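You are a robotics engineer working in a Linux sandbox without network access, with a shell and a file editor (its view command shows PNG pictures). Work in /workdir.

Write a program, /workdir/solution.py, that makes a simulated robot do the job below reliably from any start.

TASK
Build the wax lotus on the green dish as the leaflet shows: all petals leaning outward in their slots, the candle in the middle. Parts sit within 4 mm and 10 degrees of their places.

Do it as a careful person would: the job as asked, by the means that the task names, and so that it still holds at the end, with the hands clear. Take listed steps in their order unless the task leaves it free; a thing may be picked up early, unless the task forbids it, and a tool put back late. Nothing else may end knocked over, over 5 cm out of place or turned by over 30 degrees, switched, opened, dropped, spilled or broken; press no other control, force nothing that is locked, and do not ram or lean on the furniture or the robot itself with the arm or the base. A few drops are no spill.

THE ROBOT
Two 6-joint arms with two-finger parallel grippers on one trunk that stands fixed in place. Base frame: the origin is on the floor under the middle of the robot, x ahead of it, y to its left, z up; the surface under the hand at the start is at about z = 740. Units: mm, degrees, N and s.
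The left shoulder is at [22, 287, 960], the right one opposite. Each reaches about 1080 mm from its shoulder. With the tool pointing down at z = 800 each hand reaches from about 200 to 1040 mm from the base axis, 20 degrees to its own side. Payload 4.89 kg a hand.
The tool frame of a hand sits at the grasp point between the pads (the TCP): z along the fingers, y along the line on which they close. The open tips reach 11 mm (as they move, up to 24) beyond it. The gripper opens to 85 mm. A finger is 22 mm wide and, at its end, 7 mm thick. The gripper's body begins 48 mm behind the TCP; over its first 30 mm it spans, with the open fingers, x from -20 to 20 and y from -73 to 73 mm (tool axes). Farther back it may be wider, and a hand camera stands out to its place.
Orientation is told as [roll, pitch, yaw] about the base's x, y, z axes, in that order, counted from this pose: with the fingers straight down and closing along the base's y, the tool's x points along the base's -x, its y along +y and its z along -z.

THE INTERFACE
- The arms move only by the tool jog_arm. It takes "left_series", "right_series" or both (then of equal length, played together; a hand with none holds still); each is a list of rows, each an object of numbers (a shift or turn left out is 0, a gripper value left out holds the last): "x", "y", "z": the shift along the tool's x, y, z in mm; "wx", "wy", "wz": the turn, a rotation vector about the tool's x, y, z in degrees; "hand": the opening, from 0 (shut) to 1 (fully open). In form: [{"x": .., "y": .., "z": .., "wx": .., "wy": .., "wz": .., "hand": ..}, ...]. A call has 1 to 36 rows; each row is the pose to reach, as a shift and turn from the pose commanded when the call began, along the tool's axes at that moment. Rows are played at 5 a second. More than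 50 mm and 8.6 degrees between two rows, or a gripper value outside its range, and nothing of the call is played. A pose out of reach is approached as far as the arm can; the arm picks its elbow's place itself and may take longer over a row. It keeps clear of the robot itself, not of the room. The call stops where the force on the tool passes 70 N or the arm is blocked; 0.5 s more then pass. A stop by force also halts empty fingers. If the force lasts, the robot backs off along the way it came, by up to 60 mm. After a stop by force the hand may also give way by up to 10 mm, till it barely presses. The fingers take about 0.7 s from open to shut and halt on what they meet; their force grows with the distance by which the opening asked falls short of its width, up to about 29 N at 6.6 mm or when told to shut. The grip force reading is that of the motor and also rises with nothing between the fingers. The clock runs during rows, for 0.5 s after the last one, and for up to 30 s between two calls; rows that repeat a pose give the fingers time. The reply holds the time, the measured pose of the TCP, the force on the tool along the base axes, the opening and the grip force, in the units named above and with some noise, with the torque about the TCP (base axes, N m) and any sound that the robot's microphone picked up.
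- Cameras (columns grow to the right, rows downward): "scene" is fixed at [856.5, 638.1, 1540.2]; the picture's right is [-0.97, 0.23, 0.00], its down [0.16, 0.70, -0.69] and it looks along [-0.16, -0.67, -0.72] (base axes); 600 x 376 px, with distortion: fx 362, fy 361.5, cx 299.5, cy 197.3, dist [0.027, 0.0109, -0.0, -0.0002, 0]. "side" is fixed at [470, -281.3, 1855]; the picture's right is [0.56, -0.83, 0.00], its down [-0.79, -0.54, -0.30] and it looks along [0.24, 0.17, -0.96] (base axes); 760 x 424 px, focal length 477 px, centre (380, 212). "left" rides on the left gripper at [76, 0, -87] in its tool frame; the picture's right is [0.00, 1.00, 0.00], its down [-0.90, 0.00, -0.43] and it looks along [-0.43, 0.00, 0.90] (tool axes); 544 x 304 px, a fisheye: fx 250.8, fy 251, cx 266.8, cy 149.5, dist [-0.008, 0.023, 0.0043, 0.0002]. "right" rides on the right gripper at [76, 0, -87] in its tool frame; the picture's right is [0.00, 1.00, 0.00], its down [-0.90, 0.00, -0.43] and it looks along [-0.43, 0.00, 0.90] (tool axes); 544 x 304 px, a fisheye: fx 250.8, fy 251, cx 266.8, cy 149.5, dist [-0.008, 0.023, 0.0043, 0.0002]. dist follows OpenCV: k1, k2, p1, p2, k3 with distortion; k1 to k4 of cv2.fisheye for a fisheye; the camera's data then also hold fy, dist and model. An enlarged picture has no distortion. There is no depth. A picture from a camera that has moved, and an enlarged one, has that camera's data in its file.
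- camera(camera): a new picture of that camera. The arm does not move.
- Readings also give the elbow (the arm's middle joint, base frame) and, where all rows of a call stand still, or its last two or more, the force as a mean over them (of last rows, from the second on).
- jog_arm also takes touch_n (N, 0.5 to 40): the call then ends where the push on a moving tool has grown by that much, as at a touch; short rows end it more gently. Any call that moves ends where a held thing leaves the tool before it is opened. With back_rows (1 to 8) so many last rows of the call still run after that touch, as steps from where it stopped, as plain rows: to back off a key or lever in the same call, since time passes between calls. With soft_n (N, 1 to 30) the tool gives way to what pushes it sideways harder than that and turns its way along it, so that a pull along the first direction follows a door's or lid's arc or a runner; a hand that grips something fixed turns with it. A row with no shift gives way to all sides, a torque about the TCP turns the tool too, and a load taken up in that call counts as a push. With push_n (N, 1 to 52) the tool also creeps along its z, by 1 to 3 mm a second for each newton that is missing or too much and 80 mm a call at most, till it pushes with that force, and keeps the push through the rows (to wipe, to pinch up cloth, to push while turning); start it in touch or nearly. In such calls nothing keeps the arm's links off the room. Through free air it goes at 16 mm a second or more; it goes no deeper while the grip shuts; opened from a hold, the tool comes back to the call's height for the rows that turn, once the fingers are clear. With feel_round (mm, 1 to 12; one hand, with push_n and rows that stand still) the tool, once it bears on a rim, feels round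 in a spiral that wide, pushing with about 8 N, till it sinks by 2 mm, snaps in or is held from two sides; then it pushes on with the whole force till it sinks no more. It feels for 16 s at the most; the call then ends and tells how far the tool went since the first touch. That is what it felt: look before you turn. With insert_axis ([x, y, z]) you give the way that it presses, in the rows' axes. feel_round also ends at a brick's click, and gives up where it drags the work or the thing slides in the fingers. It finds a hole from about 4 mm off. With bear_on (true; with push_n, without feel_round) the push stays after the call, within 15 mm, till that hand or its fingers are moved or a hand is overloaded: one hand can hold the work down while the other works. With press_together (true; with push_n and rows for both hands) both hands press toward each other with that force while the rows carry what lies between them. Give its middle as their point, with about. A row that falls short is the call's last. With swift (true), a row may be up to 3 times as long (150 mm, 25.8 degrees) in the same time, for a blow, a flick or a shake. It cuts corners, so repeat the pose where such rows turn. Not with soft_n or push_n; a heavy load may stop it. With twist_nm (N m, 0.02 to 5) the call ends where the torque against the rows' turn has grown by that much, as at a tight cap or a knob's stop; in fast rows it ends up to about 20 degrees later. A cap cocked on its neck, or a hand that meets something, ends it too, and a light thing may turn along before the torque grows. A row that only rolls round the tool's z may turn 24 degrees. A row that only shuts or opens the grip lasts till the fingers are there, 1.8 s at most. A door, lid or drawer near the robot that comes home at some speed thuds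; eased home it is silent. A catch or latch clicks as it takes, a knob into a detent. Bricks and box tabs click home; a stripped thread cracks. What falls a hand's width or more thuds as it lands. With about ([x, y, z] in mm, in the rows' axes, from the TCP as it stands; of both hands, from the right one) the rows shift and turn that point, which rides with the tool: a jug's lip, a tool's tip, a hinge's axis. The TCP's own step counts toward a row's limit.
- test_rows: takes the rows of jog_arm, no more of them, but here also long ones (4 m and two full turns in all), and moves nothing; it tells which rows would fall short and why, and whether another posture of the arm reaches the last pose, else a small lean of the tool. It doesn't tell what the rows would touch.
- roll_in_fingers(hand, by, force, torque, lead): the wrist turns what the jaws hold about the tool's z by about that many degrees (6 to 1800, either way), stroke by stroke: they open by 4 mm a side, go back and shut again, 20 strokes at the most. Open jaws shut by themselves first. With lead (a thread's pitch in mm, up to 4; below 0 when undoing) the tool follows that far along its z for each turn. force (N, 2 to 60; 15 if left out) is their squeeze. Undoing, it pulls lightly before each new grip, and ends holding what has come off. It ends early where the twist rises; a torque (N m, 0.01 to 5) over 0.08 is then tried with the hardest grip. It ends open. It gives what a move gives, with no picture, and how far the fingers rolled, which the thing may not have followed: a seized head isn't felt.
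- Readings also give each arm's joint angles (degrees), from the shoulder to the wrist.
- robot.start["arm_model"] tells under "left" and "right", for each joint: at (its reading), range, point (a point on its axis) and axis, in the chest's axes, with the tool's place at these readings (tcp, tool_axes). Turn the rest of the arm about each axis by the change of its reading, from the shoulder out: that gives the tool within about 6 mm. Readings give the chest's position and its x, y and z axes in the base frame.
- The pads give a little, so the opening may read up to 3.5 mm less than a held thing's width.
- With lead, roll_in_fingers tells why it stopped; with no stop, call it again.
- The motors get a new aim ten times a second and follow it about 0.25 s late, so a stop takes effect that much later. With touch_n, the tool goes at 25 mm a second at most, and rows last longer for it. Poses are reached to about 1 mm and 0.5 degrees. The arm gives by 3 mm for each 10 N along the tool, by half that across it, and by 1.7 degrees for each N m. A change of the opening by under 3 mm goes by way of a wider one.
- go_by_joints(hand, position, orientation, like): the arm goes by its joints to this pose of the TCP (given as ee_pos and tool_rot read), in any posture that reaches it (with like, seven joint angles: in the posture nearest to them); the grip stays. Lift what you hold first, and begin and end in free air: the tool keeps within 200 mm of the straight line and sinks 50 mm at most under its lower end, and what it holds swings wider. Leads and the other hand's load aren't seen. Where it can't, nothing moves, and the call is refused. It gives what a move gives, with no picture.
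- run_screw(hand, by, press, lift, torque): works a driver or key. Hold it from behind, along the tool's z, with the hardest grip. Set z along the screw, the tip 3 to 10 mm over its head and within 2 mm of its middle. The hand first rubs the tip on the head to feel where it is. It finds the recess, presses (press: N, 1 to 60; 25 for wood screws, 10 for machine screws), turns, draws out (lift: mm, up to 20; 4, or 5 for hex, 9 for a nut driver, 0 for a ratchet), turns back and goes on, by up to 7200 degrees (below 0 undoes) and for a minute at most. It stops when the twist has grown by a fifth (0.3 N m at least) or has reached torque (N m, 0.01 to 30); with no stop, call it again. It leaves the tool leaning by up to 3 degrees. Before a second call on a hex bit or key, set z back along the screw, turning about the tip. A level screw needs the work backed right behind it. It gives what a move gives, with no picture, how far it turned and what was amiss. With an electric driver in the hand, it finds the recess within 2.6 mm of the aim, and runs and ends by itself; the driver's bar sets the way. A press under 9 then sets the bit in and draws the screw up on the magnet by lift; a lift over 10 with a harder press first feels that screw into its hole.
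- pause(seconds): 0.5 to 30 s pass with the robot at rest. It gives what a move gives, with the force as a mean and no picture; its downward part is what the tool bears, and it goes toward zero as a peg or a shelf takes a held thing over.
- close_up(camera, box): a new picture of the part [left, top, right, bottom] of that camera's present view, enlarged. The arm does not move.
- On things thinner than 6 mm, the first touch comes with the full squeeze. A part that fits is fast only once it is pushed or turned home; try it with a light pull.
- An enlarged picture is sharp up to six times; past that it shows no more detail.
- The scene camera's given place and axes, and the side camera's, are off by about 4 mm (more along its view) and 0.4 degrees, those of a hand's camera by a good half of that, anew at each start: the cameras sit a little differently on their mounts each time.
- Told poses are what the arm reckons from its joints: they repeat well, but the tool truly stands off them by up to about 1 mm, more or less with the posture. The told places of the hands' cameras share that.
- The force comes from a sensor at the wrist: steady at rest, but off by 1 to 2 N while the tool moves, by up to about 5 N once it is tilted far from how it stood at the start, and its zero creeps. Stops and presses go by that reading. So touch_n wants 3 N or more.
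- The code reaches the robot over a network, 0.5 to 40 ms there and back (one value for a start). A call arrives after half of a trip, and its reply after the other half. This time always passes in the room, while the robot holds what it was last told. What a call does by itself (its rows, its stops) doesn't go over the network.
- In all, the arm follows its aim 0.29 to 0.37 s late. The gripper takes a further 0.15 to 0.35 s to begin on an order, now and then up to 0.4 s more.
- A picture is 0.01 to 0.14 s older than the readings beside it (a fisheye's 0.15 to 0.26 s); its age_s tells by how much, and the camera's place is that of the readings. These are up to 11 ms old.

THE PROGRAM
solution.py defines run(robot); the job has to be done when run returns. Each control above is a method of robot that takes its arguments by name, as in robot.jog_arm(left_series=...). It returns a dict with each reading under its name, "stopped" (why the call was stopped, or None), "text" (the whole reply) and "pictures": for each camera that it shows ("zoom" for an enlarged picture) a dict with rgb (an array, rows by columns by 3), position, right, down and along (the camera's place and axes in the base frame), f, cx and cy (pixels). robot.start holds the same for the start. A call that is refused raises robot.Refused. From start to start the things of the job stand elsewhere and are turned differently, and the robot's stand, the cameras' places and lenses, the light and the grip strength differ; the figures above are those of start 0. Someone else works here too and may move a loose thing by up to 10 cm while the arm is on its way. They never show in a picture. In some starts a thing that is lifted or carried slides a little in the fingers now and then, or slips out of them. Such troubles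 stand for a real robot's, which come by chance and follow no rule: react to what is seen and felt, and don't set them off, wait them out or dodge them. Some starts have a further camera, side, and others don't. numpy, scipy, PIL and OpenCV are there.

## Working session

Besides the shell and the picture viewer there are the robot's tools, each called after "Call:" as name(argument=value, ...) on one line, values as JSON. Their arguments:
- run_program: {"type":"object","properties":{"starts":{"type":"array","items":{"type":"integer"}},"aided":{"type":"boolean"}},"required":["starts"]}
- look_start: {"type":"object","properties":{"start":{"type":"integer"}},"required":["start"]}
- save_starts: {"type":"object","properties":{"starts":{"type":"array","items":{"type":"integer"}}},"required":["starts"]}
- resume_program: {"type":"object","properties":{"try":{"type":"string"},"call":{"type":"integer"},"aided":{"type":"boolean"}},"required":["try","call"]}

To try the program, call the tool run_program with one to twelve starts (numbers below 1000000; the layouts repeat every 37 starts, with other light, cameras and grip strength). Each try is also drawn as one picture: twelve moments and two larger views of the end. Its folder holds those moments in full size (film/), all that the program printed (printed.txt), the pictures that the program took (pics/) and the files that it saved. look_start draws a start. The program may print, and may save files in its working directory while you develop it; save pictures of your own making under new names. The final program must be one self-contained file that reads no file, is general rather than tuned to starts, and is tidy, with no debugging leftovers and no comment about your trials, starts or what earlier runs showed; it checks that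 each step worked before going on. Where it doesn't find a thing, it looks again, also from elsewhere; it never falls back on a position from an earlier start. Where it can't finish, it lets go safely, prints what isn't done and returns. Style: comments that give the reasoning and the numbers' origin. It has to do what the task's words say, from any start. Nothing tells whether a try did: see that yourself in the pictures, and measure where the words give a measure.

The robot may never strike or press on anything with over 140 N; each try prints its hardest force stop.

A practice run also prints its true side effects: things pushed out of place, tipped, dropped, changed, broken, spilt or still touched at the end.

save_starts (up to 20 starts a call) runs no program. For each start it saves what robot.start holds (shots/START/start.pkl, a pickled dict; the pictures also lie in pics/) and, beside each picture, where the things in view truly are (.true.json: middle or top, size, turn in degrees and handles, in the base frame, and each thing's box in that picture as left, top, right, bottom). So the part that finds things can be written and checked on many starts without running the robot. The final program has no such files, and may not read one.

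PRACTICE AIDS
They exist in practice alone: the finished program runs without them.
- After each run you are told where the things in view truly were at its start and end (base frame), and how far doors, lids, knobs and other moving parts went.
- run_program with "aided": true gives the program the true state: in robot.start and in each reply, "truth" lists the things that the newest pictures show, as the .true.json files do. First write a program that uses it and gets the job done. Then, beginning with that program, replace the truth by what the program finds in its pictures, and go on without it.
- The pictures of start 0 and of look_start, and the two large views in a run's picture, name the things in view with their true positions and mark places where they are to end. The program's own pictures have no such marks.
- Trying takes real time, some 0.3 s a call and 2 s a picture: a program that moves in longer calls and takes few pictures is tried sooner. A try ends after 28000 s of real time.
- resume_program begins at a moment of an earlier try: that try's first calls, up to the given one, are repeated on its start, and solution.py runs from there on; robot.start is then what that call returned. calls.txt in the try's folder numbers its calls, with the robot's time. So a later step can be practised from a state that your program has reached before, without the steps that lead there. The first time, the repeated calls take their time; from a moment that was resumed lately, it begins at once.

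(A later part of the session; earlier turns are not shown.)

```bash
cd /workdir && ls -la . src tmp && wc -l src/*.py
```

```text
.:
total 52
drwxr-xr-x  8 agent agent  4096 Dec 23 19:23 .
drwxr-xr-x 22 root  root   4096 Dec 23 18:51 ..
drwxr-xr-x  2 agent agent  4096 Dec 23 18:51 pics
drwxr-xr-x 26 agent agent  4096 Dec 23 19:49 runs
drwxr-xr-x 22 agent agent  4096 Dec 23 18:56 shots
-rw-r--r--  1 agent agent 15881 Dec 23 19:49 solution.py
drwxr-xr-x  2 agent agent  4096 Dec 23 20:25 src
drwxr-xr-x  3 agent agent  4096 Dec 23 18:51 start0
drwxr-xr-x  2 agent agent  4096 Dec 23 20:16 tmp

src:
total 112
drwxr-xr-x 2 agent agent  4096 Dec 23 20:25 .
drwxr-xr-x 8 agent agent  4096 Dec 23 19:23 ..
-rw-r--r-- 1 agent agent  2986 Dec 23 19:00 base.py
-rw-r--r-- 1 agent agent  7084 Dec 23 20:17 cam.py
-rw-r--r-- 1 agent agent  6025 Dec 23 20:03 dish.py
-rw-r--r-- 1 agent agent  1021 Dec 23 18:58 ex1.py
-rw-r--r-- 1 agent agent  1162 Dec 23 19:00 ex2.py
-rw-r--r-- 1 agent agent  3129 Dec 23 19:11 ex3.py
-rw-r--r-- 1 agent agent  2443 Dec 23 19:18 ex4.py
-rw-r--r-- 1 agent agent  1365 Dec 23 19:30 ex5.py
-rw-r--r-- 1 agent agent  2034 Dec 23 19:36 ex6.py
-rw-r--r-- 1 agent agent  2939 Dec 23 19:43 ex7.py
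-rw-r--r-- 1 agent agent  1831 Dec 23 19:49 ex8.py
-rw-r--r-- 1 agent agent  1848 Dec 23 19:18 exlib.py
-rw-r--r-- 1 agent agent 15619 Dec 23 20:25 find.py
-rw-r--r-- 1 agent agent  2803 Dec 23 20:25 hand.py
-rw-r--r-- 1 agent agent   235 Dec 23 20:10 head.py
-rw-r--r-- 1 agent agent  6835 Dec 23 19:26 kin.py
-rw-r--r-- 1 agent agent  5765 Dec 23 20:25 plan.py
-rw-r--r-- 1 agent agent  7516 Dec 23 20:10 shapes.py

tmp:
total 14852
drwxr-xr-x 2 agent agent    4096 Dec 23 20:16 .
drwxr-xr-x 8 agent agent    4096 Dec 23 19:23 ..
-rw-r--r-- 1 agent agent    6821 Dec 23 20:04 cal.pkl
-rw-r--r-- 1 agent agent 1752993 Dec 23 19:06 dish.png
-rw-r--r-- 1 agent agent    3878 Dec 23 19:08 dishfit.py
-rw-r--r-- 1 agent agent     320 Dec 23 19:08 dishx.npy
-rw-r--r-- 1 agent agent    1102 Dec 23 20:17 lib.py
-rw-r--r-- 1 agent agent     903 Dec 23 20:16 low.py
-rw-r--r-- 1 agent agent 2466904 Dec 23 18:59 m1.png
-rw-r--r-- 1 agent agent 2877306 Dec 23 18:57 m2.png
-rw-r--r-- 1 agent agent 2877189 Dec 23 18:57 m3.png
-rw-r--r-- 1 agent agent     668 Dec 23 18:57 mont.py
-rw-r--r-- 1 agent agent  536604 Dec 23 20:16 o.png
-rw-r--r-- 1 agent agent    5822 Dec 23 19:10 petfit.py
-rw-r--r-- 1 agent agent 1483020 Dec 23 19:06 pink.png
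-rw-r--r-- 1 agent agent     424 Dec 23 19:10 pinkx.npy
-rw-r--r-- 1 agent agent     955 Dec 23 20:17 prep.py
-rw-r--r-- 1 agent agent 1540081 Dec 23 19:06 red.png
-rw-r--r-- 1 agent agent     424 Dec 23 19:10 redx.npy
-rw-r--r-- 1 agent agent    5561 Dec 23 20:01 refit.py
-rw-r--r-- 1 agent agent    1742 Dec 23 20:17 scan.py
-rw-r--r-- 1 agent agent     398 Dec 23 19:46 show.py
-rw-r--r-- 1 agent agent     294 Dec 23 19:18 showex.py
-rw-r--r-- 1 agent agent    1042 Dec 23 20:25 t.py
-rw-r--r-- 1 agent agent     629 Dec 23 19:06 u.py
-rw-r--r-- 1 agent agent 1512441 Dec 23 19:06 white.png
-rw-r--r-- 1 agent agent     424 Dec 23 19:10 whitex.npy
-rw-r--r-- 1 agent agent   51431 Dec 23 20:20 worlds.pkl
   64 src/base.py
  136 src/cam.py
  118 src/dish.py
   17 src/ex1.py
   20 src/ex2.py
   54 src/ex3.py
   33 src/ex4.py
   29 src/ex5.py
   27 src/ex6.py
   53 src/ex7.py
   25 src/ex8.py
   28 src/exlib.py
  304 src/find.py
   54 src/hand.py
   11 src/head.py
  170 src/kin.py
  108 src/plan.py
  129 src/shapes.py
 1380 total
```

```bash
cd /workdir && cat src/head.py src/kin.py src/hand.py src/cam.py
```

```text
import functools
import math
import pickle, time  # DEBUG

import cv2
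import numpy as np
from scipy.sparse import csr_matrix
from scipy.spatial import ConvexHull, cKDTree
from scipy.spatial.transform import Rotation
LOG = []  # DEBUG

# ---------------------------------------------------------------- geometry helpers
UP = np.array([0., 0., 1.])
DOWN = np.diag([-1., 1., -1.])      # the tool's axes at roll = pitch = yaw = 0


def unit(v):
    return np.asarray(v, float) / np.linalg.norm(v)


def cross(a, b):
    return np.array([a[1] * b[2] - a[2] * b[1], a[2] * b[0] - a[0] * b[2], a[0] * b[1] - a[1] * b[0]])


def turn(vector):
    """Rotation matrix of a rotation vector given in degrees."""
    return cv2.Rodrigues(np.radians(np.asarray(vector, float)))[0]


def turn_of(R):
    return Rotation.from_matrix(R).as_rotvec(degrees=True)


def rot_x(a):
    return turn([a, 0, 0])


def rot_y(a):
    return turn([0, a, 0])


def rot_z(a):
    return turn([0, 0, a])


def angle(a, b):
    return math.degrees(math.acos(max(-1., min(1., float(unit(a) @ unit(b))))))


class Pose:
    """A rigid placement. pose @ pose chains, pose(points) maps points."""

    def __init__(self, R=None, p=(0, 0, 0)):
        self.R = np.eye(3) if R is None else np.asarray(R, float)
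        self.p = np.asarray(p, float)

    def __matmul__(self, other):
        return Pose(self.R @ other.R, self.R @ other.p + self.p)

    def __call__(self, points):
        return np.asarray(points, float) @ self.R.T + self.p

    def inv(self):
        return Pose(self.R.T, -self.R.T @ self.p)

    def shifted(self, d):
        return Pose(self.R, self.p + d)

    def backed(self, d):
        """The same pose, d mm back along its own z."""
        return self.shifted(-d * self.R[:, 2])

    def gap(self, other):
        return np.linalg.norm(self.p - other.p), np.linalg.norm(turn_of(self.R.T @ other.R))


# ---------------------------------------------------------------- the arms
# Link lengths as they follow from the joint points in robot.start["arm_model"].
UPPER, FORE, SIDEWAYS, WRIST, TOOL = 425., 392., 134., 100., 242.
ROLL_LIMIT = 171.                   # the last joint stops at 175 degrees


def tip_reach(width):
    """How far the finger tips stand beyond the TCP: they swing on 57 mm links, from 11 mm to 24 mm."""
    return 11 + 0.935 * (math.sqrt(57.15 ** 2 - (width / 2 - 4.9) ** 2) - 43.)


class Arm:
    """One arm: its kinematics, and moves given in the base frame."""

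    def __init__(self, robot, side):
        self.robot, self.side = robot, side
        self.sign = 1 if side == 'right' else -1
        self.base = np.array(robot.start['chest position']) + robot.start['arm_model'][side]['point'][0]
        self.read(robot.start)
        self.aim = self.pose
        self.opening = 85.

    def read(self, reply):
        get = lambda name: reply[f'{self.side}_{name}']
        self.pose = Pose(Rotation.from_euler('xyz', get('tool_rot'), degrees=True).as_matrix() @ DOWN, get('ee_pos'))
        self.width, self.force = get('width'), np.array(get('ft_force'))
        self.reply = reply

    def wrist_axes(self, p, z):
        """For a TCP and tool direction: the wrist's centre, the arm plane's normal, the wrist's cross axis."""
        centre = p - TOOL * z
        d = centre - self.base
        pan = math.atan2(d[1], d[0]) - math.asin(self.sign * SIDEWAYS / max(math.hypot(d[0], d[1]), 2 * SIDEWAYS))
        normal = np.array([-math.sin(pan), math.cos(pan), 0.])
        return centre, normal, unit(cross(z, normal))

    def roll(self, pose):
        """The last joint's angle, counted about the tool's z."""
        axis = self.wrist_axes(pose.p, pose.R[:, 2])[2]
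        return math.degrees(math.atan2(axis @ pose.R[:, 1], -axis @ pose.R[:, 0]))

    def pose_of(self, p, z, roll):
        x = -self.wrist_axes(p, z)[2]
        return Pose(np.c_[x, cross(z, x), z] @ rot_z(roll), p)

    def joints(self, pose):
        """Elbow, two wrist points and wrist centre for a pose, or None where the arm cannot stand so."""
        z = pose.R[:, 2]
        centre, normal, axis = self.wrist_axes(pose.p, z)
        ahead = cross(normal, UP)
        wrist = centre - WRIST * axis
        r, h = (wrist - self.base) @ ahead, wrist[2] - self.base[2]
        span = math.hypot(r, h)
        # Stay off the stretched elbow, the folded elbow, the lined-up wrist and the roll's stop.
        if not 260 < span < 808 or abs(z @ normal) > 0.88 or abs(self.roll(pose)) > ROLL_LIMIT:
            return None
        lift = math.atan2(h, r) + math.acos((span ** 2 + UPPER ** 2 - FORE ** 2) / (2 * span * UPPER))
        elbow = self.base + UPPER * (math.cos(lift) * ahead + math.sin(lift) * UP) + 7 * self.sign * normal
        return elbow, wrist - 127 * self.sign * normal, wrist, centre

    def line(self, a, b, step=45., spin=8.):
        """Poses from a to b: the TCP goes straight and the roll never passes its stop."""
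        roll_a, roll_b = self.roll(a), self.roll(b)
        gap, turned = a.gap(b)
        n = max(1, math.ceil(gap / step), math.ceil(max(turned, abs(roll_b - roll_a) * 0.8) / spin))
        while True:
            poses = [a] + [self.pose_of(a.p + (b.p - a.p) * t, unit(a.R[:, 2] * (1 - t) + b.R[:, 2] * t),
                                        roll_a + (roll_b - roll_a) * t) for t in np.arange(1, n) / n] + [b]
            if max(u.gap(v)[1] for u, v in zip(poses, poses[1:])) <= spin + 0.3:
                return poses[1:]
            n = math.ceil(n * 1.15)

    def play(self, poses, opening=None, **options):
        """Play poses as rows. Returns why it stopped, or None."""
        if opening is not None:
            self.opening = opening
        while poses:
            rows = []
            for pose in poses[:36]:
                step = self.aim.inv() @ pose
                spin = turn_of(step.R)
                if np.linalg.norm(spin) > 165:      # a rotation vector flips at 180 degrees
                    break
                rows.append(dict(zip(('x', 'y', 'z', 'wx', 'wy', 'wz'), map(float, np.r_[step.p, spin]))))
                if opening is not None:
                    rows[-1]['hand'] = min(1., opening / 85.)
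            reply = self.robot.jog_arm(**{self.side + '_series': rows}, **options)
            self.read(reply)
            self.aim, poses = poses[len(rows) - 1], poses[len(rows):]
            off, turned = self.aim.gap(self.pose)
            if reply['stopped'] or off > 12 or turned > 5:
                self.aim = self.pose
                return reply['stopped'] or 'fell short'
        # Rows count from the robot's own aim, which creeps from call to call; at rest the reading tells it.
        self.aim = self.pose
        return None

    def move(self, *goals, opening=None, step=45., spin=8., rest=2, **options):
        poses = [self.aim]
        for goal in goals:
            poses += self.line(poses[-1], goal, step, spin)
        return self.play(poses[1:] + poses[-1:] * rest, opening, **options)

    def grip(self, opening):
        self.play([self.aim] * 3, opening)


@functools.lru_cache(maxsize=None)
def hand_boxes(opening, shut=None):
    """Boxes around the gripper in its tool frame, measured in pictures: their middles and half sizes.

    With shut, they hold all that the fingers sweep between the two widths. The first eight are the fingers."""
    shut = opening if shut is None else shut
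    h, g, t, u = opening / 2, shut / 2, tip_reach(shut), tip_reach(opening)
    fingers = [(11, g, h + 7, u - 38, t),                       # pad
               (8, g + 6, h + 13.5, u - 38, t - 4),             # the bar behind it
               (13.5, g + 1, h + 17, u - 50, t - 31),
               (13.5, g + 4, h + 30, u - 56, t - 40),           # knuckle
               (19.5, max(0, g - 12), h + 36 - h / 9, u - 62, t - 46),       # links
               (19.5, 0, 58 + h / 3, -95, t - 60)]
    boxes = [(-x, x, *sorted((side * y0, side * y1)), z0, z1) for x, y0, y1, z0, z1 in fingers for side in (1, -1)]
    boxes += [(-32, 32, -44, 44, -100, -62), (-42, 42, -42, 42, -190, -95),     # body and flange
              (40, 102, -24, 24, -128, -78), (-85, -35, -25, 25, -130, -80)]    # camera, and the box opposite
    boxes = np.array(boxes, float).reshape(-1, 3, 2)
    return boxes.mean(2), np.ptp(boxes, axis=2) / 2


def box_gap(points, middles, halves):
    """The least distance from points to boxes; below zero for a point inside one."""
    if not len(points):
        return 99.
    d = abs(points.T - middles[:, :, None]) - halves[:, :, None]
    return float((np.linalg.norm(np.maximum(d, 0), axis=1) + np.minimum(d.max(1), 0)).min())


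@functools.lru_cache(maxsize=None)
def hand_balls(opening):
    """Balls (x, y, z, radius) around all of the gripper but its fingers."""
    h, t = opening / 2, tip_reach(opening)
    links = [(0, side * y, z, r) for side in (1, -1)
             for y, z, r in ((h + 8, t - 62, 22), (h + 23 - h / 9, t - 60, 22), (38 + h / 3, -72, 27))]
    return np.array(links + [(0, 0, -95, 48), (0, 0, -135, 48), (0, 0, -185, 48), (80, 0, -102, 33), (-60, 0, -105, 36)])


def arm_balls(arm, pose, opening):
    """Balls around the arm and the gripper's body, or None where the arm cannot stand so."""
    joints = arm.joints(pose)
    if joints is None:
        return None
    elbow, end, wrist, centre = joints
    hand = hand_balls(round(opening))
    # The wrist's housings are 80 mm thick and stand out by 58 mm; the elbow's is 120 mm thick.
    links = [(*(elbow + (end - elbow) * t), 72 if t == 0 else 48) for t in (0, .2, .4, .6, .8)]
    links += [(*end, 60), (*(end + wrist) / 2, 48), (*wrist, 60), (*(wrist + centre) / 2, 48), (*centre, 60)]
    return np.r_[np.c_[pose(hand[:, :3]), hand[:, 3]], links]


def ball_gap(a, b):
    return (np.linalg.norm(a[:, None, :3] - b[:, :3], axis=2) - a[:, 3:] - b[:, 3]).min()


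# ---------------------------------------------------------------- pictures
TABLE = 740.
# The hand camera in the tool frame: its axes are the picture's right, its down and the line of view.
CAMERA = Pose(np.array([[0, 1., 0], [-0.9023, 0, -0.4311], [-0.4311, 0, 0.9023]]).T, [76., 0, -87.])


def ramp(x, low, high):
    """0 at low, 1 at high."""
    return np.clip((x - low) / (high - low), 0, 1)


def blur(image, sigma):
    return cv2.GaussianBlur(image, (0, 0), sigma)


class View:
    """An enlarged (hence undistorted) picture with the place that it was taken from.

    Colours are taken relative to the table's, which takes out exposure and colour cast.
    screens are the things that may stand in the way, each as a pose and the boxes around it."""

    def __init__(self, picture, table, mount, screens):
        self.picture, self.table, self.screens = picture, table, screens
        self.told = Pose(np.c_[picture['right'], picture['down'], picture['along']], picture['position'])
        self.pose = self.told @ mount
        self.f, self.centre = picture['f'], np.array([picture['cx'], picture['cy']])
        self.size = np.array(picture['rgb'].shape[1::-1])
        self.maps = {}

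    def colours(self, sigma=0.7):
        if sigma not in self.maps:
            self.maps[sigma] = blur(self.picture['rgb'].astype(np.float32), sigma) / np.float32(self.table)
        return self.maps[sigma]

    def share(self, kind):
        """Per pixel, from 0 to 1: how much it looks like this material (red and blue are logs of R/G and B/G)."""
        if kind not in self.maps:
            r, bright, b = cv2.split(np.log(self.colours(1.2 if kind == 'white' else 0.7) + 0.03))
            red, blue = r - bright, b - bright
            tests = {'red': lambda: (ramp(red, 0.36, 0.52), ramp(blue, -0.2, -0.05)),
                     'pink': lambda: (ramp(red, 0.08, 0.2), ramp(red, 0.6, 0.48), ramp(blue, -0.1, -0.02)),
                     'green': lambda: (ramp(red, -0.06, -0.16), ramp(blue, 0.15, 0.05)),
                     'wood': lambda: (ramp(red, 0.05, 0.13), ramp(blue, -0.07, -0.17), ramp(red + blue / 3, 0, 0.05)),
                     'candle': lambda: (ramp(blue, -0.15, -0.35), ramp(red, -0.05, 0), ramp(red + blue / 3, 0.05, 0)),
                     'white': lambda: (ramp(self.pallor(red, blue, bright), 0.012, 0.036), ramp(red, -0.07, -0.03),
                                       ramp(red, 0.12, 0.07), ramp(bright, -0.65, -0.45))}
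            self.maps[kind] = np.minimum.reduce(tests[kind]())
        return self.maps[kind]

    def pallor(self, red, blue, bright):
        """White wax and paper are 0.045 bluer than the table next to them, whose own tint drifts as much."""
        small = [cv2.resize(image, (68, 68), interpolation=cv2.INTER_AREA) for image in (red, blue, bright)]
        grey = (abs(small[0]) < 0.06) & (abs(small[1]) < 0.07) & (small[2] > -0.5)
        sigma, plain = min(12, 4 * self.scale(self.lift(self.centre, TABLE)) + 1), grey
        for _ in range(4):
            tint = blur(plain * small[1], sigma) / (blur(np.float32(plain), sigma) + 0.02)
            plain = grey & (abs(small[1] - tint + 0.008) < 0.018)
        return blue - cv2.resize(tint, tuple(self.size))

    def project(self, points):
        local = (points - self.pose.p) @ self.pose.R
        return local[..., :2] / np.maximum(local[..., 2:], 1.) * self.f + self.centre

    def rays(self, pixels):
        flat = (np.asarray(pixels, float) - self.centre) / self.f
        return np.concatenate([flat, np.ones_like(flat[..., :1])], -1) @ self.pose.R.T

    def lift(self, pixels, height):
        """Where the rays of these pixels meet a level plane."""
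        rays = self.rays(pixels)
        return self.pose.p + rays * (height - self.pose.p[2]) / np.minimum(rays[..., 2:], -0.01)

    def scale(self, point):
        """Pixels per mm at a point."""
        return self.f / max((point - self.pose.p) @ self.pose.R[:, 2], 1.)

    def holds(self, pixels, margin=2):
        return ((pixels >= margin) & (pixels < self.size - 1 - margin)).all(-1)

    def shows(self, points, margin=2):
        """Which points are in the picture and not behind a screen."""
        seen = self.holds(self.project(points), margin)
        for pose, (middles, halves) in self.screens:
            back = pose.inv()
            eye = back(self.pose.p)
            ways = np.float32(1 / (back(points[seen]) - eye + 1e-6)).T
            outside = (abs(eye - middles) > halves).any(1)      # leaves out the camera's own box
            mid, half = np.float32(middles - eye)[outside, :, None] * ways, np.float32(halves)[outside, :, None] * abs(ways)
            enter, leave = (mid - half).max(1), (mid + half).min(1)
            seen[seen] = ~((enter < leave) & (leave > 0) & (enter < 0.99)).any(0)
        return seen

    def sample(self, image, pixels):
        return cv2.remap(image, np.ascontiguousarray(pixels, np.float32), None, cv2.INTER_LINEAR,
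                         borderMode=cv2.BORDER_REPLICATE)


def viewpoint(point, yaw, slant, distance, above=8.):
    """The tool pose whose camera sees a point from this far, slant degrees off the vertical.

    The point comes to lie `above` degrees over the picture's centre, clear of the fingers."""
    R = rot_z(yaw) @ rot_y(25.5 - above - slant) @ DOWN
    ray = rot_z(yaw) @ rot_y(-slant) @ -UP
    return Pose(R, point - ray * distance - R @ CAMERA.p)


def find_edges(view, kind, pixels, normals, reach, score):
    """Search along each normal for the best edge. Returns its offset in pixels and its score.

    score rates each edge by the colour step across it and the material's share on its two sides."""
    pace = max(0.5, reach / 12)
    steps = np.arange(-math.ceil(reach / pace) - 5, math.ceil(reach / pace) + 6) * pace
    line = pixels[:, None] + normals[:, None] * steps[:, None]
    colours, share = view.sample(view.colours(), line), view.sample(view.share(kind), line)
    step = colours[:, 2:-6] - colours[:, 6:-2]
    size = np.linalg.norm(step, axis=-1)
    peak = (size[:, 1:-1] >= size[:, :-2]) & (size[:, 1:-1] > size[:, 2:])
    rating, offsets = peak * score(step[:, 1:-1], share[:, :-10], share[:, 10:]), steps[5:-5]
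    rows, best = np.arange(len(pixels)), np.argmax(rating * (1 - 0.4 * (offsets / reach) ** 2), 1)
    a, b, c = (size[rows, best + k] for k in range(3))
    fine = np.clip(0.5 * (a - c) / np.minimum(a - 2 * b + c, -1e-6), -0.5, 0.5)
    return offsets[best] + fine * pace, rating[rows, best]


def solve(misses, spread, noise, start=None, rounds=4):
    """Robust least squares: misses(x) is good to `noise`, and x is expected within `spread` of zero."""
    x = np.zeros(len(spread)) if start is None else start
    for k in range(rounds):
        miss = misses(x)
        if k == 0:
            slope = np.stack([(misses(x + step) - miss) / 0.01 for step in 0.01 * np.eye(len(x))], 1)
        weighted = slope.T / (noise ** 2 + miss ** 2)
        x = x - np.linalg.solve(weighted @ slope + np.diag(spread ** -2.), weighted @ miss + x / spread ** 2)
    return x
```

```bash
cd /workdir && cat src/shapes.py src/dish.py src/plan.py
```

```text
# ---------------------------------------------------------------- the things' shapes
# All sizes were measured in close pictures. A petal's frame: the origin is under its tab,
# x runs across the blade, y the way that it leans and z up the tab.
# Per kind of blade: half width, length of the spine, the spine's lean at the foot, its bend up to the tip.
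BLADES = {'red': (25., 69.3, 48.3, 20.), 'pink': (22., 61.8, 32.5, 6.8), 'white': (16., 50.3, 19.5, -11.)}
CANDLE_RADIUS, CANDLE_HEIGHT = 10.3, 87.


def hull(vertices, pose=Pose()):
    """A convex piece: its vertices, and its triangles wound anticlockwise from outside."""
    vertices = pose(vertices)
    solid = ConvexHull(vertices)
    faces = solid.simplices.copy()
    a, b, c = (vertices[faces[:, k]] for k in range(3))
    inward = (np.cross(b - a, c - a) * solid.equations[:, :3]).sum(1) < 0
    faces[inward] = faces[inward, ::-1]
    return vertices, faces


def block(a, b, low, high, bevel=0., pose=Pose()):
    return hull([[sx * (a - bevel * (k != 0)), sy * (b - bevel * (k != 1)), z + sz * bevel * (k != 2)]
                 for sx in (1, -1) for sy in (1, -1) for z, sz in ((low, 1), (high, -1))
                 for k in range(3 if bevel else 1)], pose)


def lathe(*profile):
    return hull([rot_z(bearing) @ [radius, 0, z] for radius, z in profile for bearing in range(0, 360, 12)])


def blade_surface(kind, s, u):
    """Points in the middle of a blade, at s (0 foot, 1 tip) and u (-1 to 1 across), and the spine's normal.

    The spine is an arc, the half width a power of a sine, and the blade is cupped by 0.31 of that."""
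    width, length, lean, bend = BLADES[kind]
    s, u = np.broadcast_arrays(np.asarray(s, float), u)
    chord, slope = np.radians(lean + bend * s / 2), np.radians(lean + bend * s)
    along = length * s * np.sinc(bend * s / 360)
    normal = np.stack([0 * s, -np.cos(slope), np.sin(slope)], -1)
    end = np.where(s < 0.5, 5.1, 0.9)
    half = end + (width - end) * abs(np.sin(np.pi * s)) ** 0.82
    spine = np.stack([half * u, 0.6 + along * np.sin(chord), 17.7 + along * np.cos(chord)], -1)
    return spine + (0.31 * half * u * u)[..., None] * normal, normal


def blade(kind):
    s = np.array([0, .07, .14, .22, .3, .38, .46, .54, .62, .7, .78, .85, .91, .96, 1])
    middle, normal = blade_surface(kind, s[:, None], np.linspace(-1, 1, 7))
    rings = np.concatenate([middle + normal, (middle - normal)[:, ::-1]], 1)        # 2 mm thick
    index = np.arange(rings.size // 3).reshape(len(s), 14)
    after = np.roll(index, -1, 1)
    quads = np.concatenate([np.stack([index[:-1], after[:-1], after[1:], index[1:]], -1).reshape(-1, 4),
                            [[j, 13 - j, 12 - j, j + 1] for j in range(6)],
                            [index[-1, [j, j + 1, 12 - j, 13 - j]] for j in range(6)]])
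    return rings.reshape(-1, 3), np.concatenate([quads[:, [0, 1, 2]], quads[:, [0, 2, 3]]])


class Shape:
    """A triangle mesh, joined from closed pieces, with a cloud of points on it that lie about `pace` apart."""

    def __init__(self, pace, *pieces):
        self.vertices = np.concatenate([v for v, _ in pieces])
        firsts = np.cumsum([0] + [len(v) for v, _ in pieces])
        self.faces = np.concatenate([f + first for (_, f), first in zip(pieces, firsts)])
        sides = np.sort(self.faces[:, [0, 1, 1, 2, 2, 0]].reshape(-1, 2), 1)
        order = np.lexsort(sides.T)
        self.edges, self.beside = sides[order[::2]], order.reshape(-1, 2) // 3
        corners = self.vertices[self.faces]
        normals = np.cross(corners[:, 1] - corners[:, 0], corners[:, 2] - corners[:, 0])
        normals /= np.linalg.norm(normals, axis=1)[:, None] + 1e-9
        creases = self.edges[np.prod(normals[self.beside], 1).sum(1) < 0.8]
        points = [np.linspace(a, b, int(2 * np.linalg.norm(a - b) / pace) + 2) for a, b in self.vertices[creases]]
        for triangle in corners:
            n = int(1.5 * np.ptp(triangle, axis=0).max() / pace) + 2
            i, j = np.triu_indices(n + 1)
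            points.append(np.c_[i, j - i, n - j] / n @ triangle)
        points = np.concatenate(points)                 # the creases come first, so thinning keeps them
        self.cloud = points[np.unique(np.round(points / pace), axis=0, return_index=True)[1]]
        self.middle = self.cloud.mean(0)
        self.few = self.cloud[::max(1, len(self.cloud) // 70)]

    def silhouette(self, flat, size):
        """The mask of the shape in a picture of this size, from the vertices' places in it, and the near faces."""
        a, b, c = (flat[self.faces[:, k]] for k in range(3))
        front = (b - a)[:, 0] * (c - a)[:, 1] < (b - a)[:, 1] * (c - a)[:, 0]
        mask = np.zeros(tuple(size[::-1]), np.uint8)
        for triangle in np.int32(np.clip(flat, -3e4, 3e4) * 16)[self.faces[front]]:
            cv2.fillConvexPoly(mask, triangle, 1, cv2.LINE_8, 4)
        return mask, front

    def outline(self, flat, pace):
        """About every `pace` along the silhouette's border: a point of the shape, and the outward normal."""
        low, zoom = flat.min(0), 280 / np.ptp(flat, axis=0).max()
        mask, front = self.silhouette((flat - low) * zoom + 10, (300, 300))
        edges = self.edges[front[self.beside[:, 0]] != front[self.beside[:, 1]]]
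        runs = flat[edges[:, 1]] - flat[edges[:, 0]]
        lengths = np.linalg.norm(runs, axis=1) + 1e-9
        ends = np.cumsum(lengths)
        marks = np.arange(pace / 2, ends[-1], pace)
        k = np.searchsorted(ends, marks)
        t = ((ends[k] - marks) / lengths[k])[:, None]
        spots, normals = flat[edges[k, 1]] - t * runs[k], runs[k, ::-1] * [1, -1] / lengths[k, None]
        # Of the folds, only those with the shape on just one side belong to the border.
        left, right = (mask[tuple(np.int32((spots - low) * zoom + 10.5 + d * normals).T[::-1])] for d in (-2, 2))
        points = self.vertices[edges[k, 1]] * (1 - t) + self.vertices[edges[k, 0]] * t
        return points[left != right], (normals * np.where(left, 1, -1)[:, None])[left != right]

    def stencils(self):
        """4200 turns of the shape, some 15 degrees apart, and a matrix that rates them all on a Patch."""
        turns, rows, cells, weights = [], [], [], []
        for k in range(140):                            # a golden-angle spiral of lines of view
            base = rot_y(math.degrees(math.acos(1 - (2 * k + 1) / 140))) @ rot_z(137.508 * k)
            flat = ((self.vertices - self.middle) @ base.T)[:, :2]
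            border = ((self.outline(flat, 3.5)[0] - self.middle) @ base.T)[:, :2]
            inner = np.argwhere(self.silhouette(flat + 60, (121, 121))[0][::5, ::5])[:, ::-1] * 5 - 60.
            layer = np.r_[np.zeros(len(border), int), np.ones(len(inner), int)]
            for spin in range(0, 360, 12):
                at = np.int32(np.r_[border, inner] @ rot_z(spin)[:2, :2].T / 1.5 + 40.5)
                rows.append(np.full(len(at), len(turns)))
                cells.append((layer * 81 + at[:, 1]) * 81 + at[:, 0])
                turns.append(rot_z(spin) @ base)
        rows, cells = np.concatenate(rows), np.concatenate(cells)
        return turns, csr_matrix((np.ones(len(rows), np.float32), (rows, cells)), (len(turns), 2 * 81 * 81))


SHAPES = {kind: Shape(2.2, block(6, 2.4, 0, 14, 0.5), block(7.5, 3.4, 12.6, 22, 0.9), blade(kind)) for kind in BLADES}
SHAPES['candle'] = Shape(3., lathe((CANDLE_RADIUS, 0), (CANDLE_RADIUS, CANDLE_HEIGHT - 1.5), (5.5, CANDLE_HEIGHT + 1.5)))


# ---------------------------------------------------------------- the dish
# Measured in close pictures. Per ring of slots: radius, height of the rims, first slot's bearing, count.
RINGS = {'red': (55., 25., 22.5, 8), 'pink': (39., 33., 30., 6), 'white': (24.5, 41., 0., 5)}
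SLOT_OUT, SLOT_IN = (9.5, 5.6), (7.5, 3.55)         # half width and half depth of a slot's rim
SOCKET_OUT, SOCKET_IN, SOCKET_TOP = 15.55, 11.2, 47.5
DISH_RADIUS = 81.6


def slots_of(kind):
    """Each slot's mouth in the dish's frame, with y pointing outward."""
    radius, height, first, count = RINGS[kind]
    return [Pose(rot_z(first + 360 * k / count - 90)) @ Pose(p=[0, radius, height]) for k in range(count)]


def rim_samples():
    """Points on the edges of all rims, each with the level direction that leads off the rim."""
    points, outward = [], []
    for mouth in (slot for kind in RINGS for slot in slots_of(kind)):
        for (a, b), way in ((SLOT_OUT, 1), (SLOT_IN, -1)):
            for side in (1, -1):
                points += [mouth([t * a, side * b, 0]) for t in (-.7, -.25, .25, .7)]
                points += [mouth([side * a, t * b, 0]) for t in (-.45, .45)]
                outward += [mouth.R[:, 1] * side * way] * 4 + [mouth.R[:, 0] * side * way] * 2
    for radius, way in ((SOCKET_OUT, 1), (SOCKET_IN, -1)):
        for bearing in range(0, 360, 12):
            points.append(rot_z(bearing) @ [radius, 0, SOCKET_TOP])
            outward.append(rot_z(bearing) @ [way, 0, 0])
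    return np.array(points), np.array(outward)


RIM_POINTS, RIM_OUTWARD = rim_samples()


def rim_score(step, inside, outside):
    """A rim's top is lit, and beside it lies a darker, green wall."""
    return np.maximum(step[..., 1], 0) * outside


def rim_edges(view, dish, reach_mm):
    """The rim samples found in a view: their index, where they were found, and the edge's normal."""
    points, outward = dish(RIM_POINTS), RIM_OUTWARD @ dish.R.T
    pixels = view.project(points)
    along = view.project(points + np.cross(outward, UP) * 0.1) - pixels
    normals = along[:, ::-1] * [1, -1] / np.linalg.norm(along, axis=1)[:, None]
    normals *= np.sign(((view.project(points + outward * 0.1) - pixels) * normals).sum(1))[:, None]
    offsets, scores = find_edges(view, 'green', pixels, normals, max(2., reach_mm * view.scale(dish.p)), rim_score)
    found = np.nonzero((scores > 0.025) & view.shows(points, 4))[0]
    return found, (pixels + normals * offsets[:, None])[found], normals[found]


def plan_grid(middle, half_x, half_y, pace, height):
    """Points of a level grid; rows run along y and columns along x."""
    x, y = np.meshgrid(np.arange(-half_x, half_x + .1, pace), np.arange(-half_y, half_y + .1, pace))
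    return np.stack([x + middle[0], y + middle[1], 0 * x + height], -1)


def search_dish(view, near, reach=30):
    """The dish's pose to about 1 mm, by trying all turns of the slots' pattern on a plan view."""
    shade = np.log(view.colours()[..., 1] + 0.1)
    detail = np.tanh(6 * (shade - blur(shade, 2 * view.scale(near)))) * view.share('green')
    heights = np.unique(RIM_POINTS[:, 2])
    plans = [view.sample(detail, view.project(plan_grid(near, 70 + reach, 70 + reach, 1, TABLE + h))) for h in heights]
    best = (-np.inf, None)
    for yaw in np.arange(-180, 180, 1.5):
        total = 0
        for height, plan in zip(heights, plans):
            ring = RIM_POINTS[:, 2] == height
            pattern = np.zeros((141, 141), np.float32)
            for step in (-1, 1):                    # 1 mm onto the rim is light, 1 mm off it dark
                at = np.round((RIM_POINTS[ring] + step * RIM_OUTWARD[ring]) @ rot_z(yaw).T + 70).astype(int)
                np.add.at(pattern, (at[:, 1], at[:, 0]), -step)
            total = total + cv2.matchTemplate(plan, pattern, cv2.TM_CCORR)
        _, score, _, (u, v) = cv2.minMaxLoc(total)
        if score > best[0]:
            best = (score, Pose(rot_z(yaw), [near[0] + u - reach, near[1] + v - reach, TABLE]))
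    return best[1]


def fit_dish(views, dish, calibrate=False, reaches=(1.8, 1.2, 0.8)):
    """Refine the level dish's pose; with calibrate, the mount of the camera that took the views as well.

    Returns the pose, the mount, and how many rim samples per view agree with them."""
    def unpack(x):
        pose = Pose(rot_z(x[3]) @ dish.R, np.r_[dish.p[:2], TABLE] + x[:3])
        if not calibrate:
            return pose, None
        mount = Pose(turn(x[7:10]), x[4:7])
        for view, slack in zip(views, x[10:].reshape(-1, 3)):
            view.pose = (view.told @ mount).shifted(slack)
        return pose, mount

    def misses(x):
        pose = unpack(x)[0]
        return np.concatenate([((view.project(pose(RIM_POINTS[found])) - pixels) * normals).sum(1) / view.scale(pose.p)
                               for view, (found, pixels, normals) in zip(views, edges)])

    # A mount is off by some 2 mm and 0.25 degrees, and each posture of the arm by some 0.4 mm.
    spread = np.array([30, 30, 0.7, 20] + ([2.2] * 3 + [0.25] * 3 + [0.4] * 3 * len(views) if calibrate else []))
    x = 0 * spread
    for reach in reaches:
        edges = [rim_edges(view, unpack(x)[0], reach) for view in views]
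        x = solve(misses, spread, reach / 2.5, x)
    return *unpack(x), (np.abs(misses(x)) < 0.3).sum() / len(views)


def green_spot(view):
    """The middle of the largest green patch at the dish's height, or None."""
    count, labels = cv2.connectedComponents(np.uint8(view.share('green') > 0.7))
    best = (5000., None)                            # the dish covers 20000 square mm, its prints 4000 at most
    for k in np.nonzero(np.bincount(labels.ravel())[1:] > 200)[0] + 1:
        points = view.lift(np.argwhere(labels == k)[:, ::-1], TABLE + 15)
        area = len(points) / view.scale(points.mean(0)) ** 2
        if area > best[0]:
            outline = cv2.convexHull(points[:, :2].astype(np.float32))
            best = (area, np.array([*cv2.minEnclosingCircle(outline)[0], TABLE]))
    return best[1]


# ---------------------------------------------------------------- grasps, and the room that they need
FLIP = Pose(rot_z(180))                                 # the same grasp with the camera on the other side
SINK = {'red': 11.4, 'pink': 11.4, 'white': 11.4, 'candle': 15.}    # how deep a part goes into its slot


class Grasp:
    """The tool's pose in a part's frame, the part's width there, and a cost that grows with its risk."""

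    def __init__(self, name, pose, width, play, cost):
        self.name, self.pose, self.width, self.cost = name, pose, width, cost
        self.opening = round(width + 2 * play)

    def both_ways(self):
        return self, Grasp(self.name, self.pose @ FLIP, self.width, (self.opening - self.width) / 2, self.cost)


def fan(name, contact, closing, first, angles, width, play, cost, depths, offsets):
    """Grasps on one spot. The tool comes along `first`, turned about the closing line by each angle;
    the spot lies `depth` behind the finger tips and `offset` off the pads' middle."""
    closing = unit(closing)
    for a in angles:
        z = turn(closing * a) @ unit(first)
        R = np.c_[cross(closing, z), closing, z]
        for depth in depths:
            for offset in offsets:
                hold = min(depth, 11 - abs(offset))     # the spot's distance from the pad's border
                pose = Pose(R, contact - R @ [offset, 0, tip_reach(width) - depth])
                yield Grasp(name, pose, width, play, cost + max(0, 7 - hold) ** 2 / 12 + abs(offset) / 40)


@functools.lru_cache(maxsize=None)
def grasps_of(kind):
    X, Y, around = np.eye(3)[0], np.eye(3)[1], range(-180, 180, 10)
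    if kind == 'candle':
        return [grasp for bearing in range(0, 360, 15) for grasp in
                fan('top', UP * (CANDLE_HEIGHT - 12), rot_z(bearing) @ X, -UP, range(0, 91, 15), 20.5, 6, 0, (8,), (0,))]
    width = 2 * BLADES[kind][0]
    rim = blade_surface(kind, 0.5, 1.)[0] * [0, 1, 1]
    collar = np.array([0, 0, 16.5])
    found = [*fan('edges', rim, X, -UP, around, width, 4.5, 0, (3.5, 5.5, 8), (-6, 0, 6)),
             *fan('flat', collar - 2 * UP, Y, UP, range(-120, 121, 15), 6.8, 4.5, 1, (4, 7), (-6, 0, 6))]
    for slant in (0, -20, 20):                          # the pads turn the collar square as they close
        for grasp in fan('collar', collar, X, -UP, around, 15., 3.5, 0.3 + abs(slant) / 20, (2.5, 4.5, 7), (-7.5, -4, 0, 4, 7.5)):
            spot = Pose(p=collar)
            grasp.pose = spot @ Pose(turn(slant * grasp.pose.R[:, 0])) @ spot.inv() @ grasp.pose
            found.append(grasp)
    # Across a cupped blade the pads stand some 5 mm apart.
    spine, normal = blade_surface(kind, 1 - 7 / BLADES[kind][1], 0.)
    found += fan('tip', spine + normal, normal, cross(X, normal), (-30, -15, 0, 15, 30), 5., 8, 0.5, (7,), (0,))
    for side in (1, -1):
        (edge, inner), normal = blade_surface(kind, 0.5, np.array([side, side * (1 - 20 / width)]))
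        closing = cross(inner - edge, cross(X, normal[0]))
        found += fan('side', (edge + inner) / 2, closing, inner - edge, range(-45, 46, 15), 3.5, 6, 1.5, (5,), (0,))
    cloud = SHAPES[kind].cloud
    pinch = ('tip', 'side')
    slack = lambda grasp: grasp.opening - 3 if grasp.name in pinch else grasp.width + 1 + 3 * (abs(grasp.pose.R[0, 1]) < 0.99) * (grasp.name == 'collar')
    return [grasp for grasp in found if box_gap(grasp.pose.inv()(cloud), *hand_boxes(slack(grasp))) > -0.1]


class Obstacles:
    """The table, the walls and the given things, for measuring the room around a hand or an arm."""

    def __init__(self, things, borders):
        self.points, self.borders = np.concatenate([thing.cloud for thing in things] + [np.zeros((1, 3))]), borders
        self.tree = cKDTree(self.points, balanced_tree=False)

    def finger_gap(self, pose, opening, shut=None):
        middles, halves = (boxes[:8] for boxes in hand_boxes(opening, shut))
        lowest = (middles @ pose.R[2] - halves @ abs(pose.R[2])).min() + pose.p[2]
        gap = min(10., 2 * (lowest - TABLE))            # the table's height is known best, so its gap counts double
        if gap > 0:
            span = (abs(middles) + halves).max(0) + 10
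            near = self.points[self.tree.query_ball_point(pose([0, 0, -8]), math.hypot(span[1], 32), return_sorted=False)]
            near = (near - pose.p) @ pose.R
            gap = min(gap, box_gap(near[(abs(near) < span).all(1)], middles, halves))
        return gap

    def body_gap(self, balls):
        x, y, z, r = balls.T
        # The neighbour's table on the left holds only low things, so the arm may reach over it a little.
        walls = np.minimum.reduce([self.borders[1] - x - 10, y - self.borders[2] - 10, self.borders[3] + 130 - y, z - TABLE])
        return (np.minimum(walls, self.tree.query(balls[:, :3], distance_upper_bound=120)[0]) - r).min()

    def part_gap(self, points):
        return min(self.tree.query(points, distance_upper_bound=40)[0].min(), 40)


def tightness(gap, enough):
    """A cost for a narrow gap: none from `enough` on, 3 at a touch."""
    return 3 * max(0., 1 - gap / enough) ** 2


def tilt_of(pose):
    return angle(pose.R[:, 2], -UP)


def dish_shape():
    posts = [block(*SLOT_OUT, -12, 0, pose=slot) for kind in RINGS for slot in slots_of(kind)]
    tiers = [lathe((r, 0), (r, z)) for r, z in ((DISH_RADIUS, 11.5), (47, 21), (32, 29), (SOCKET_OUT, SOCKET_TOP))]
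    return Shape(2.5, *tiers, *posts)


def seated(kind, mouth):
    """A part's pose in its slot. The slot's play lets a petal lean outward by 5 degrees."""
    return mouth @ Pose(rot_x(0 if kind == 'candle' else -5), [0, -0.5 * (kind != 'candle'), -SINK[kind]])
```

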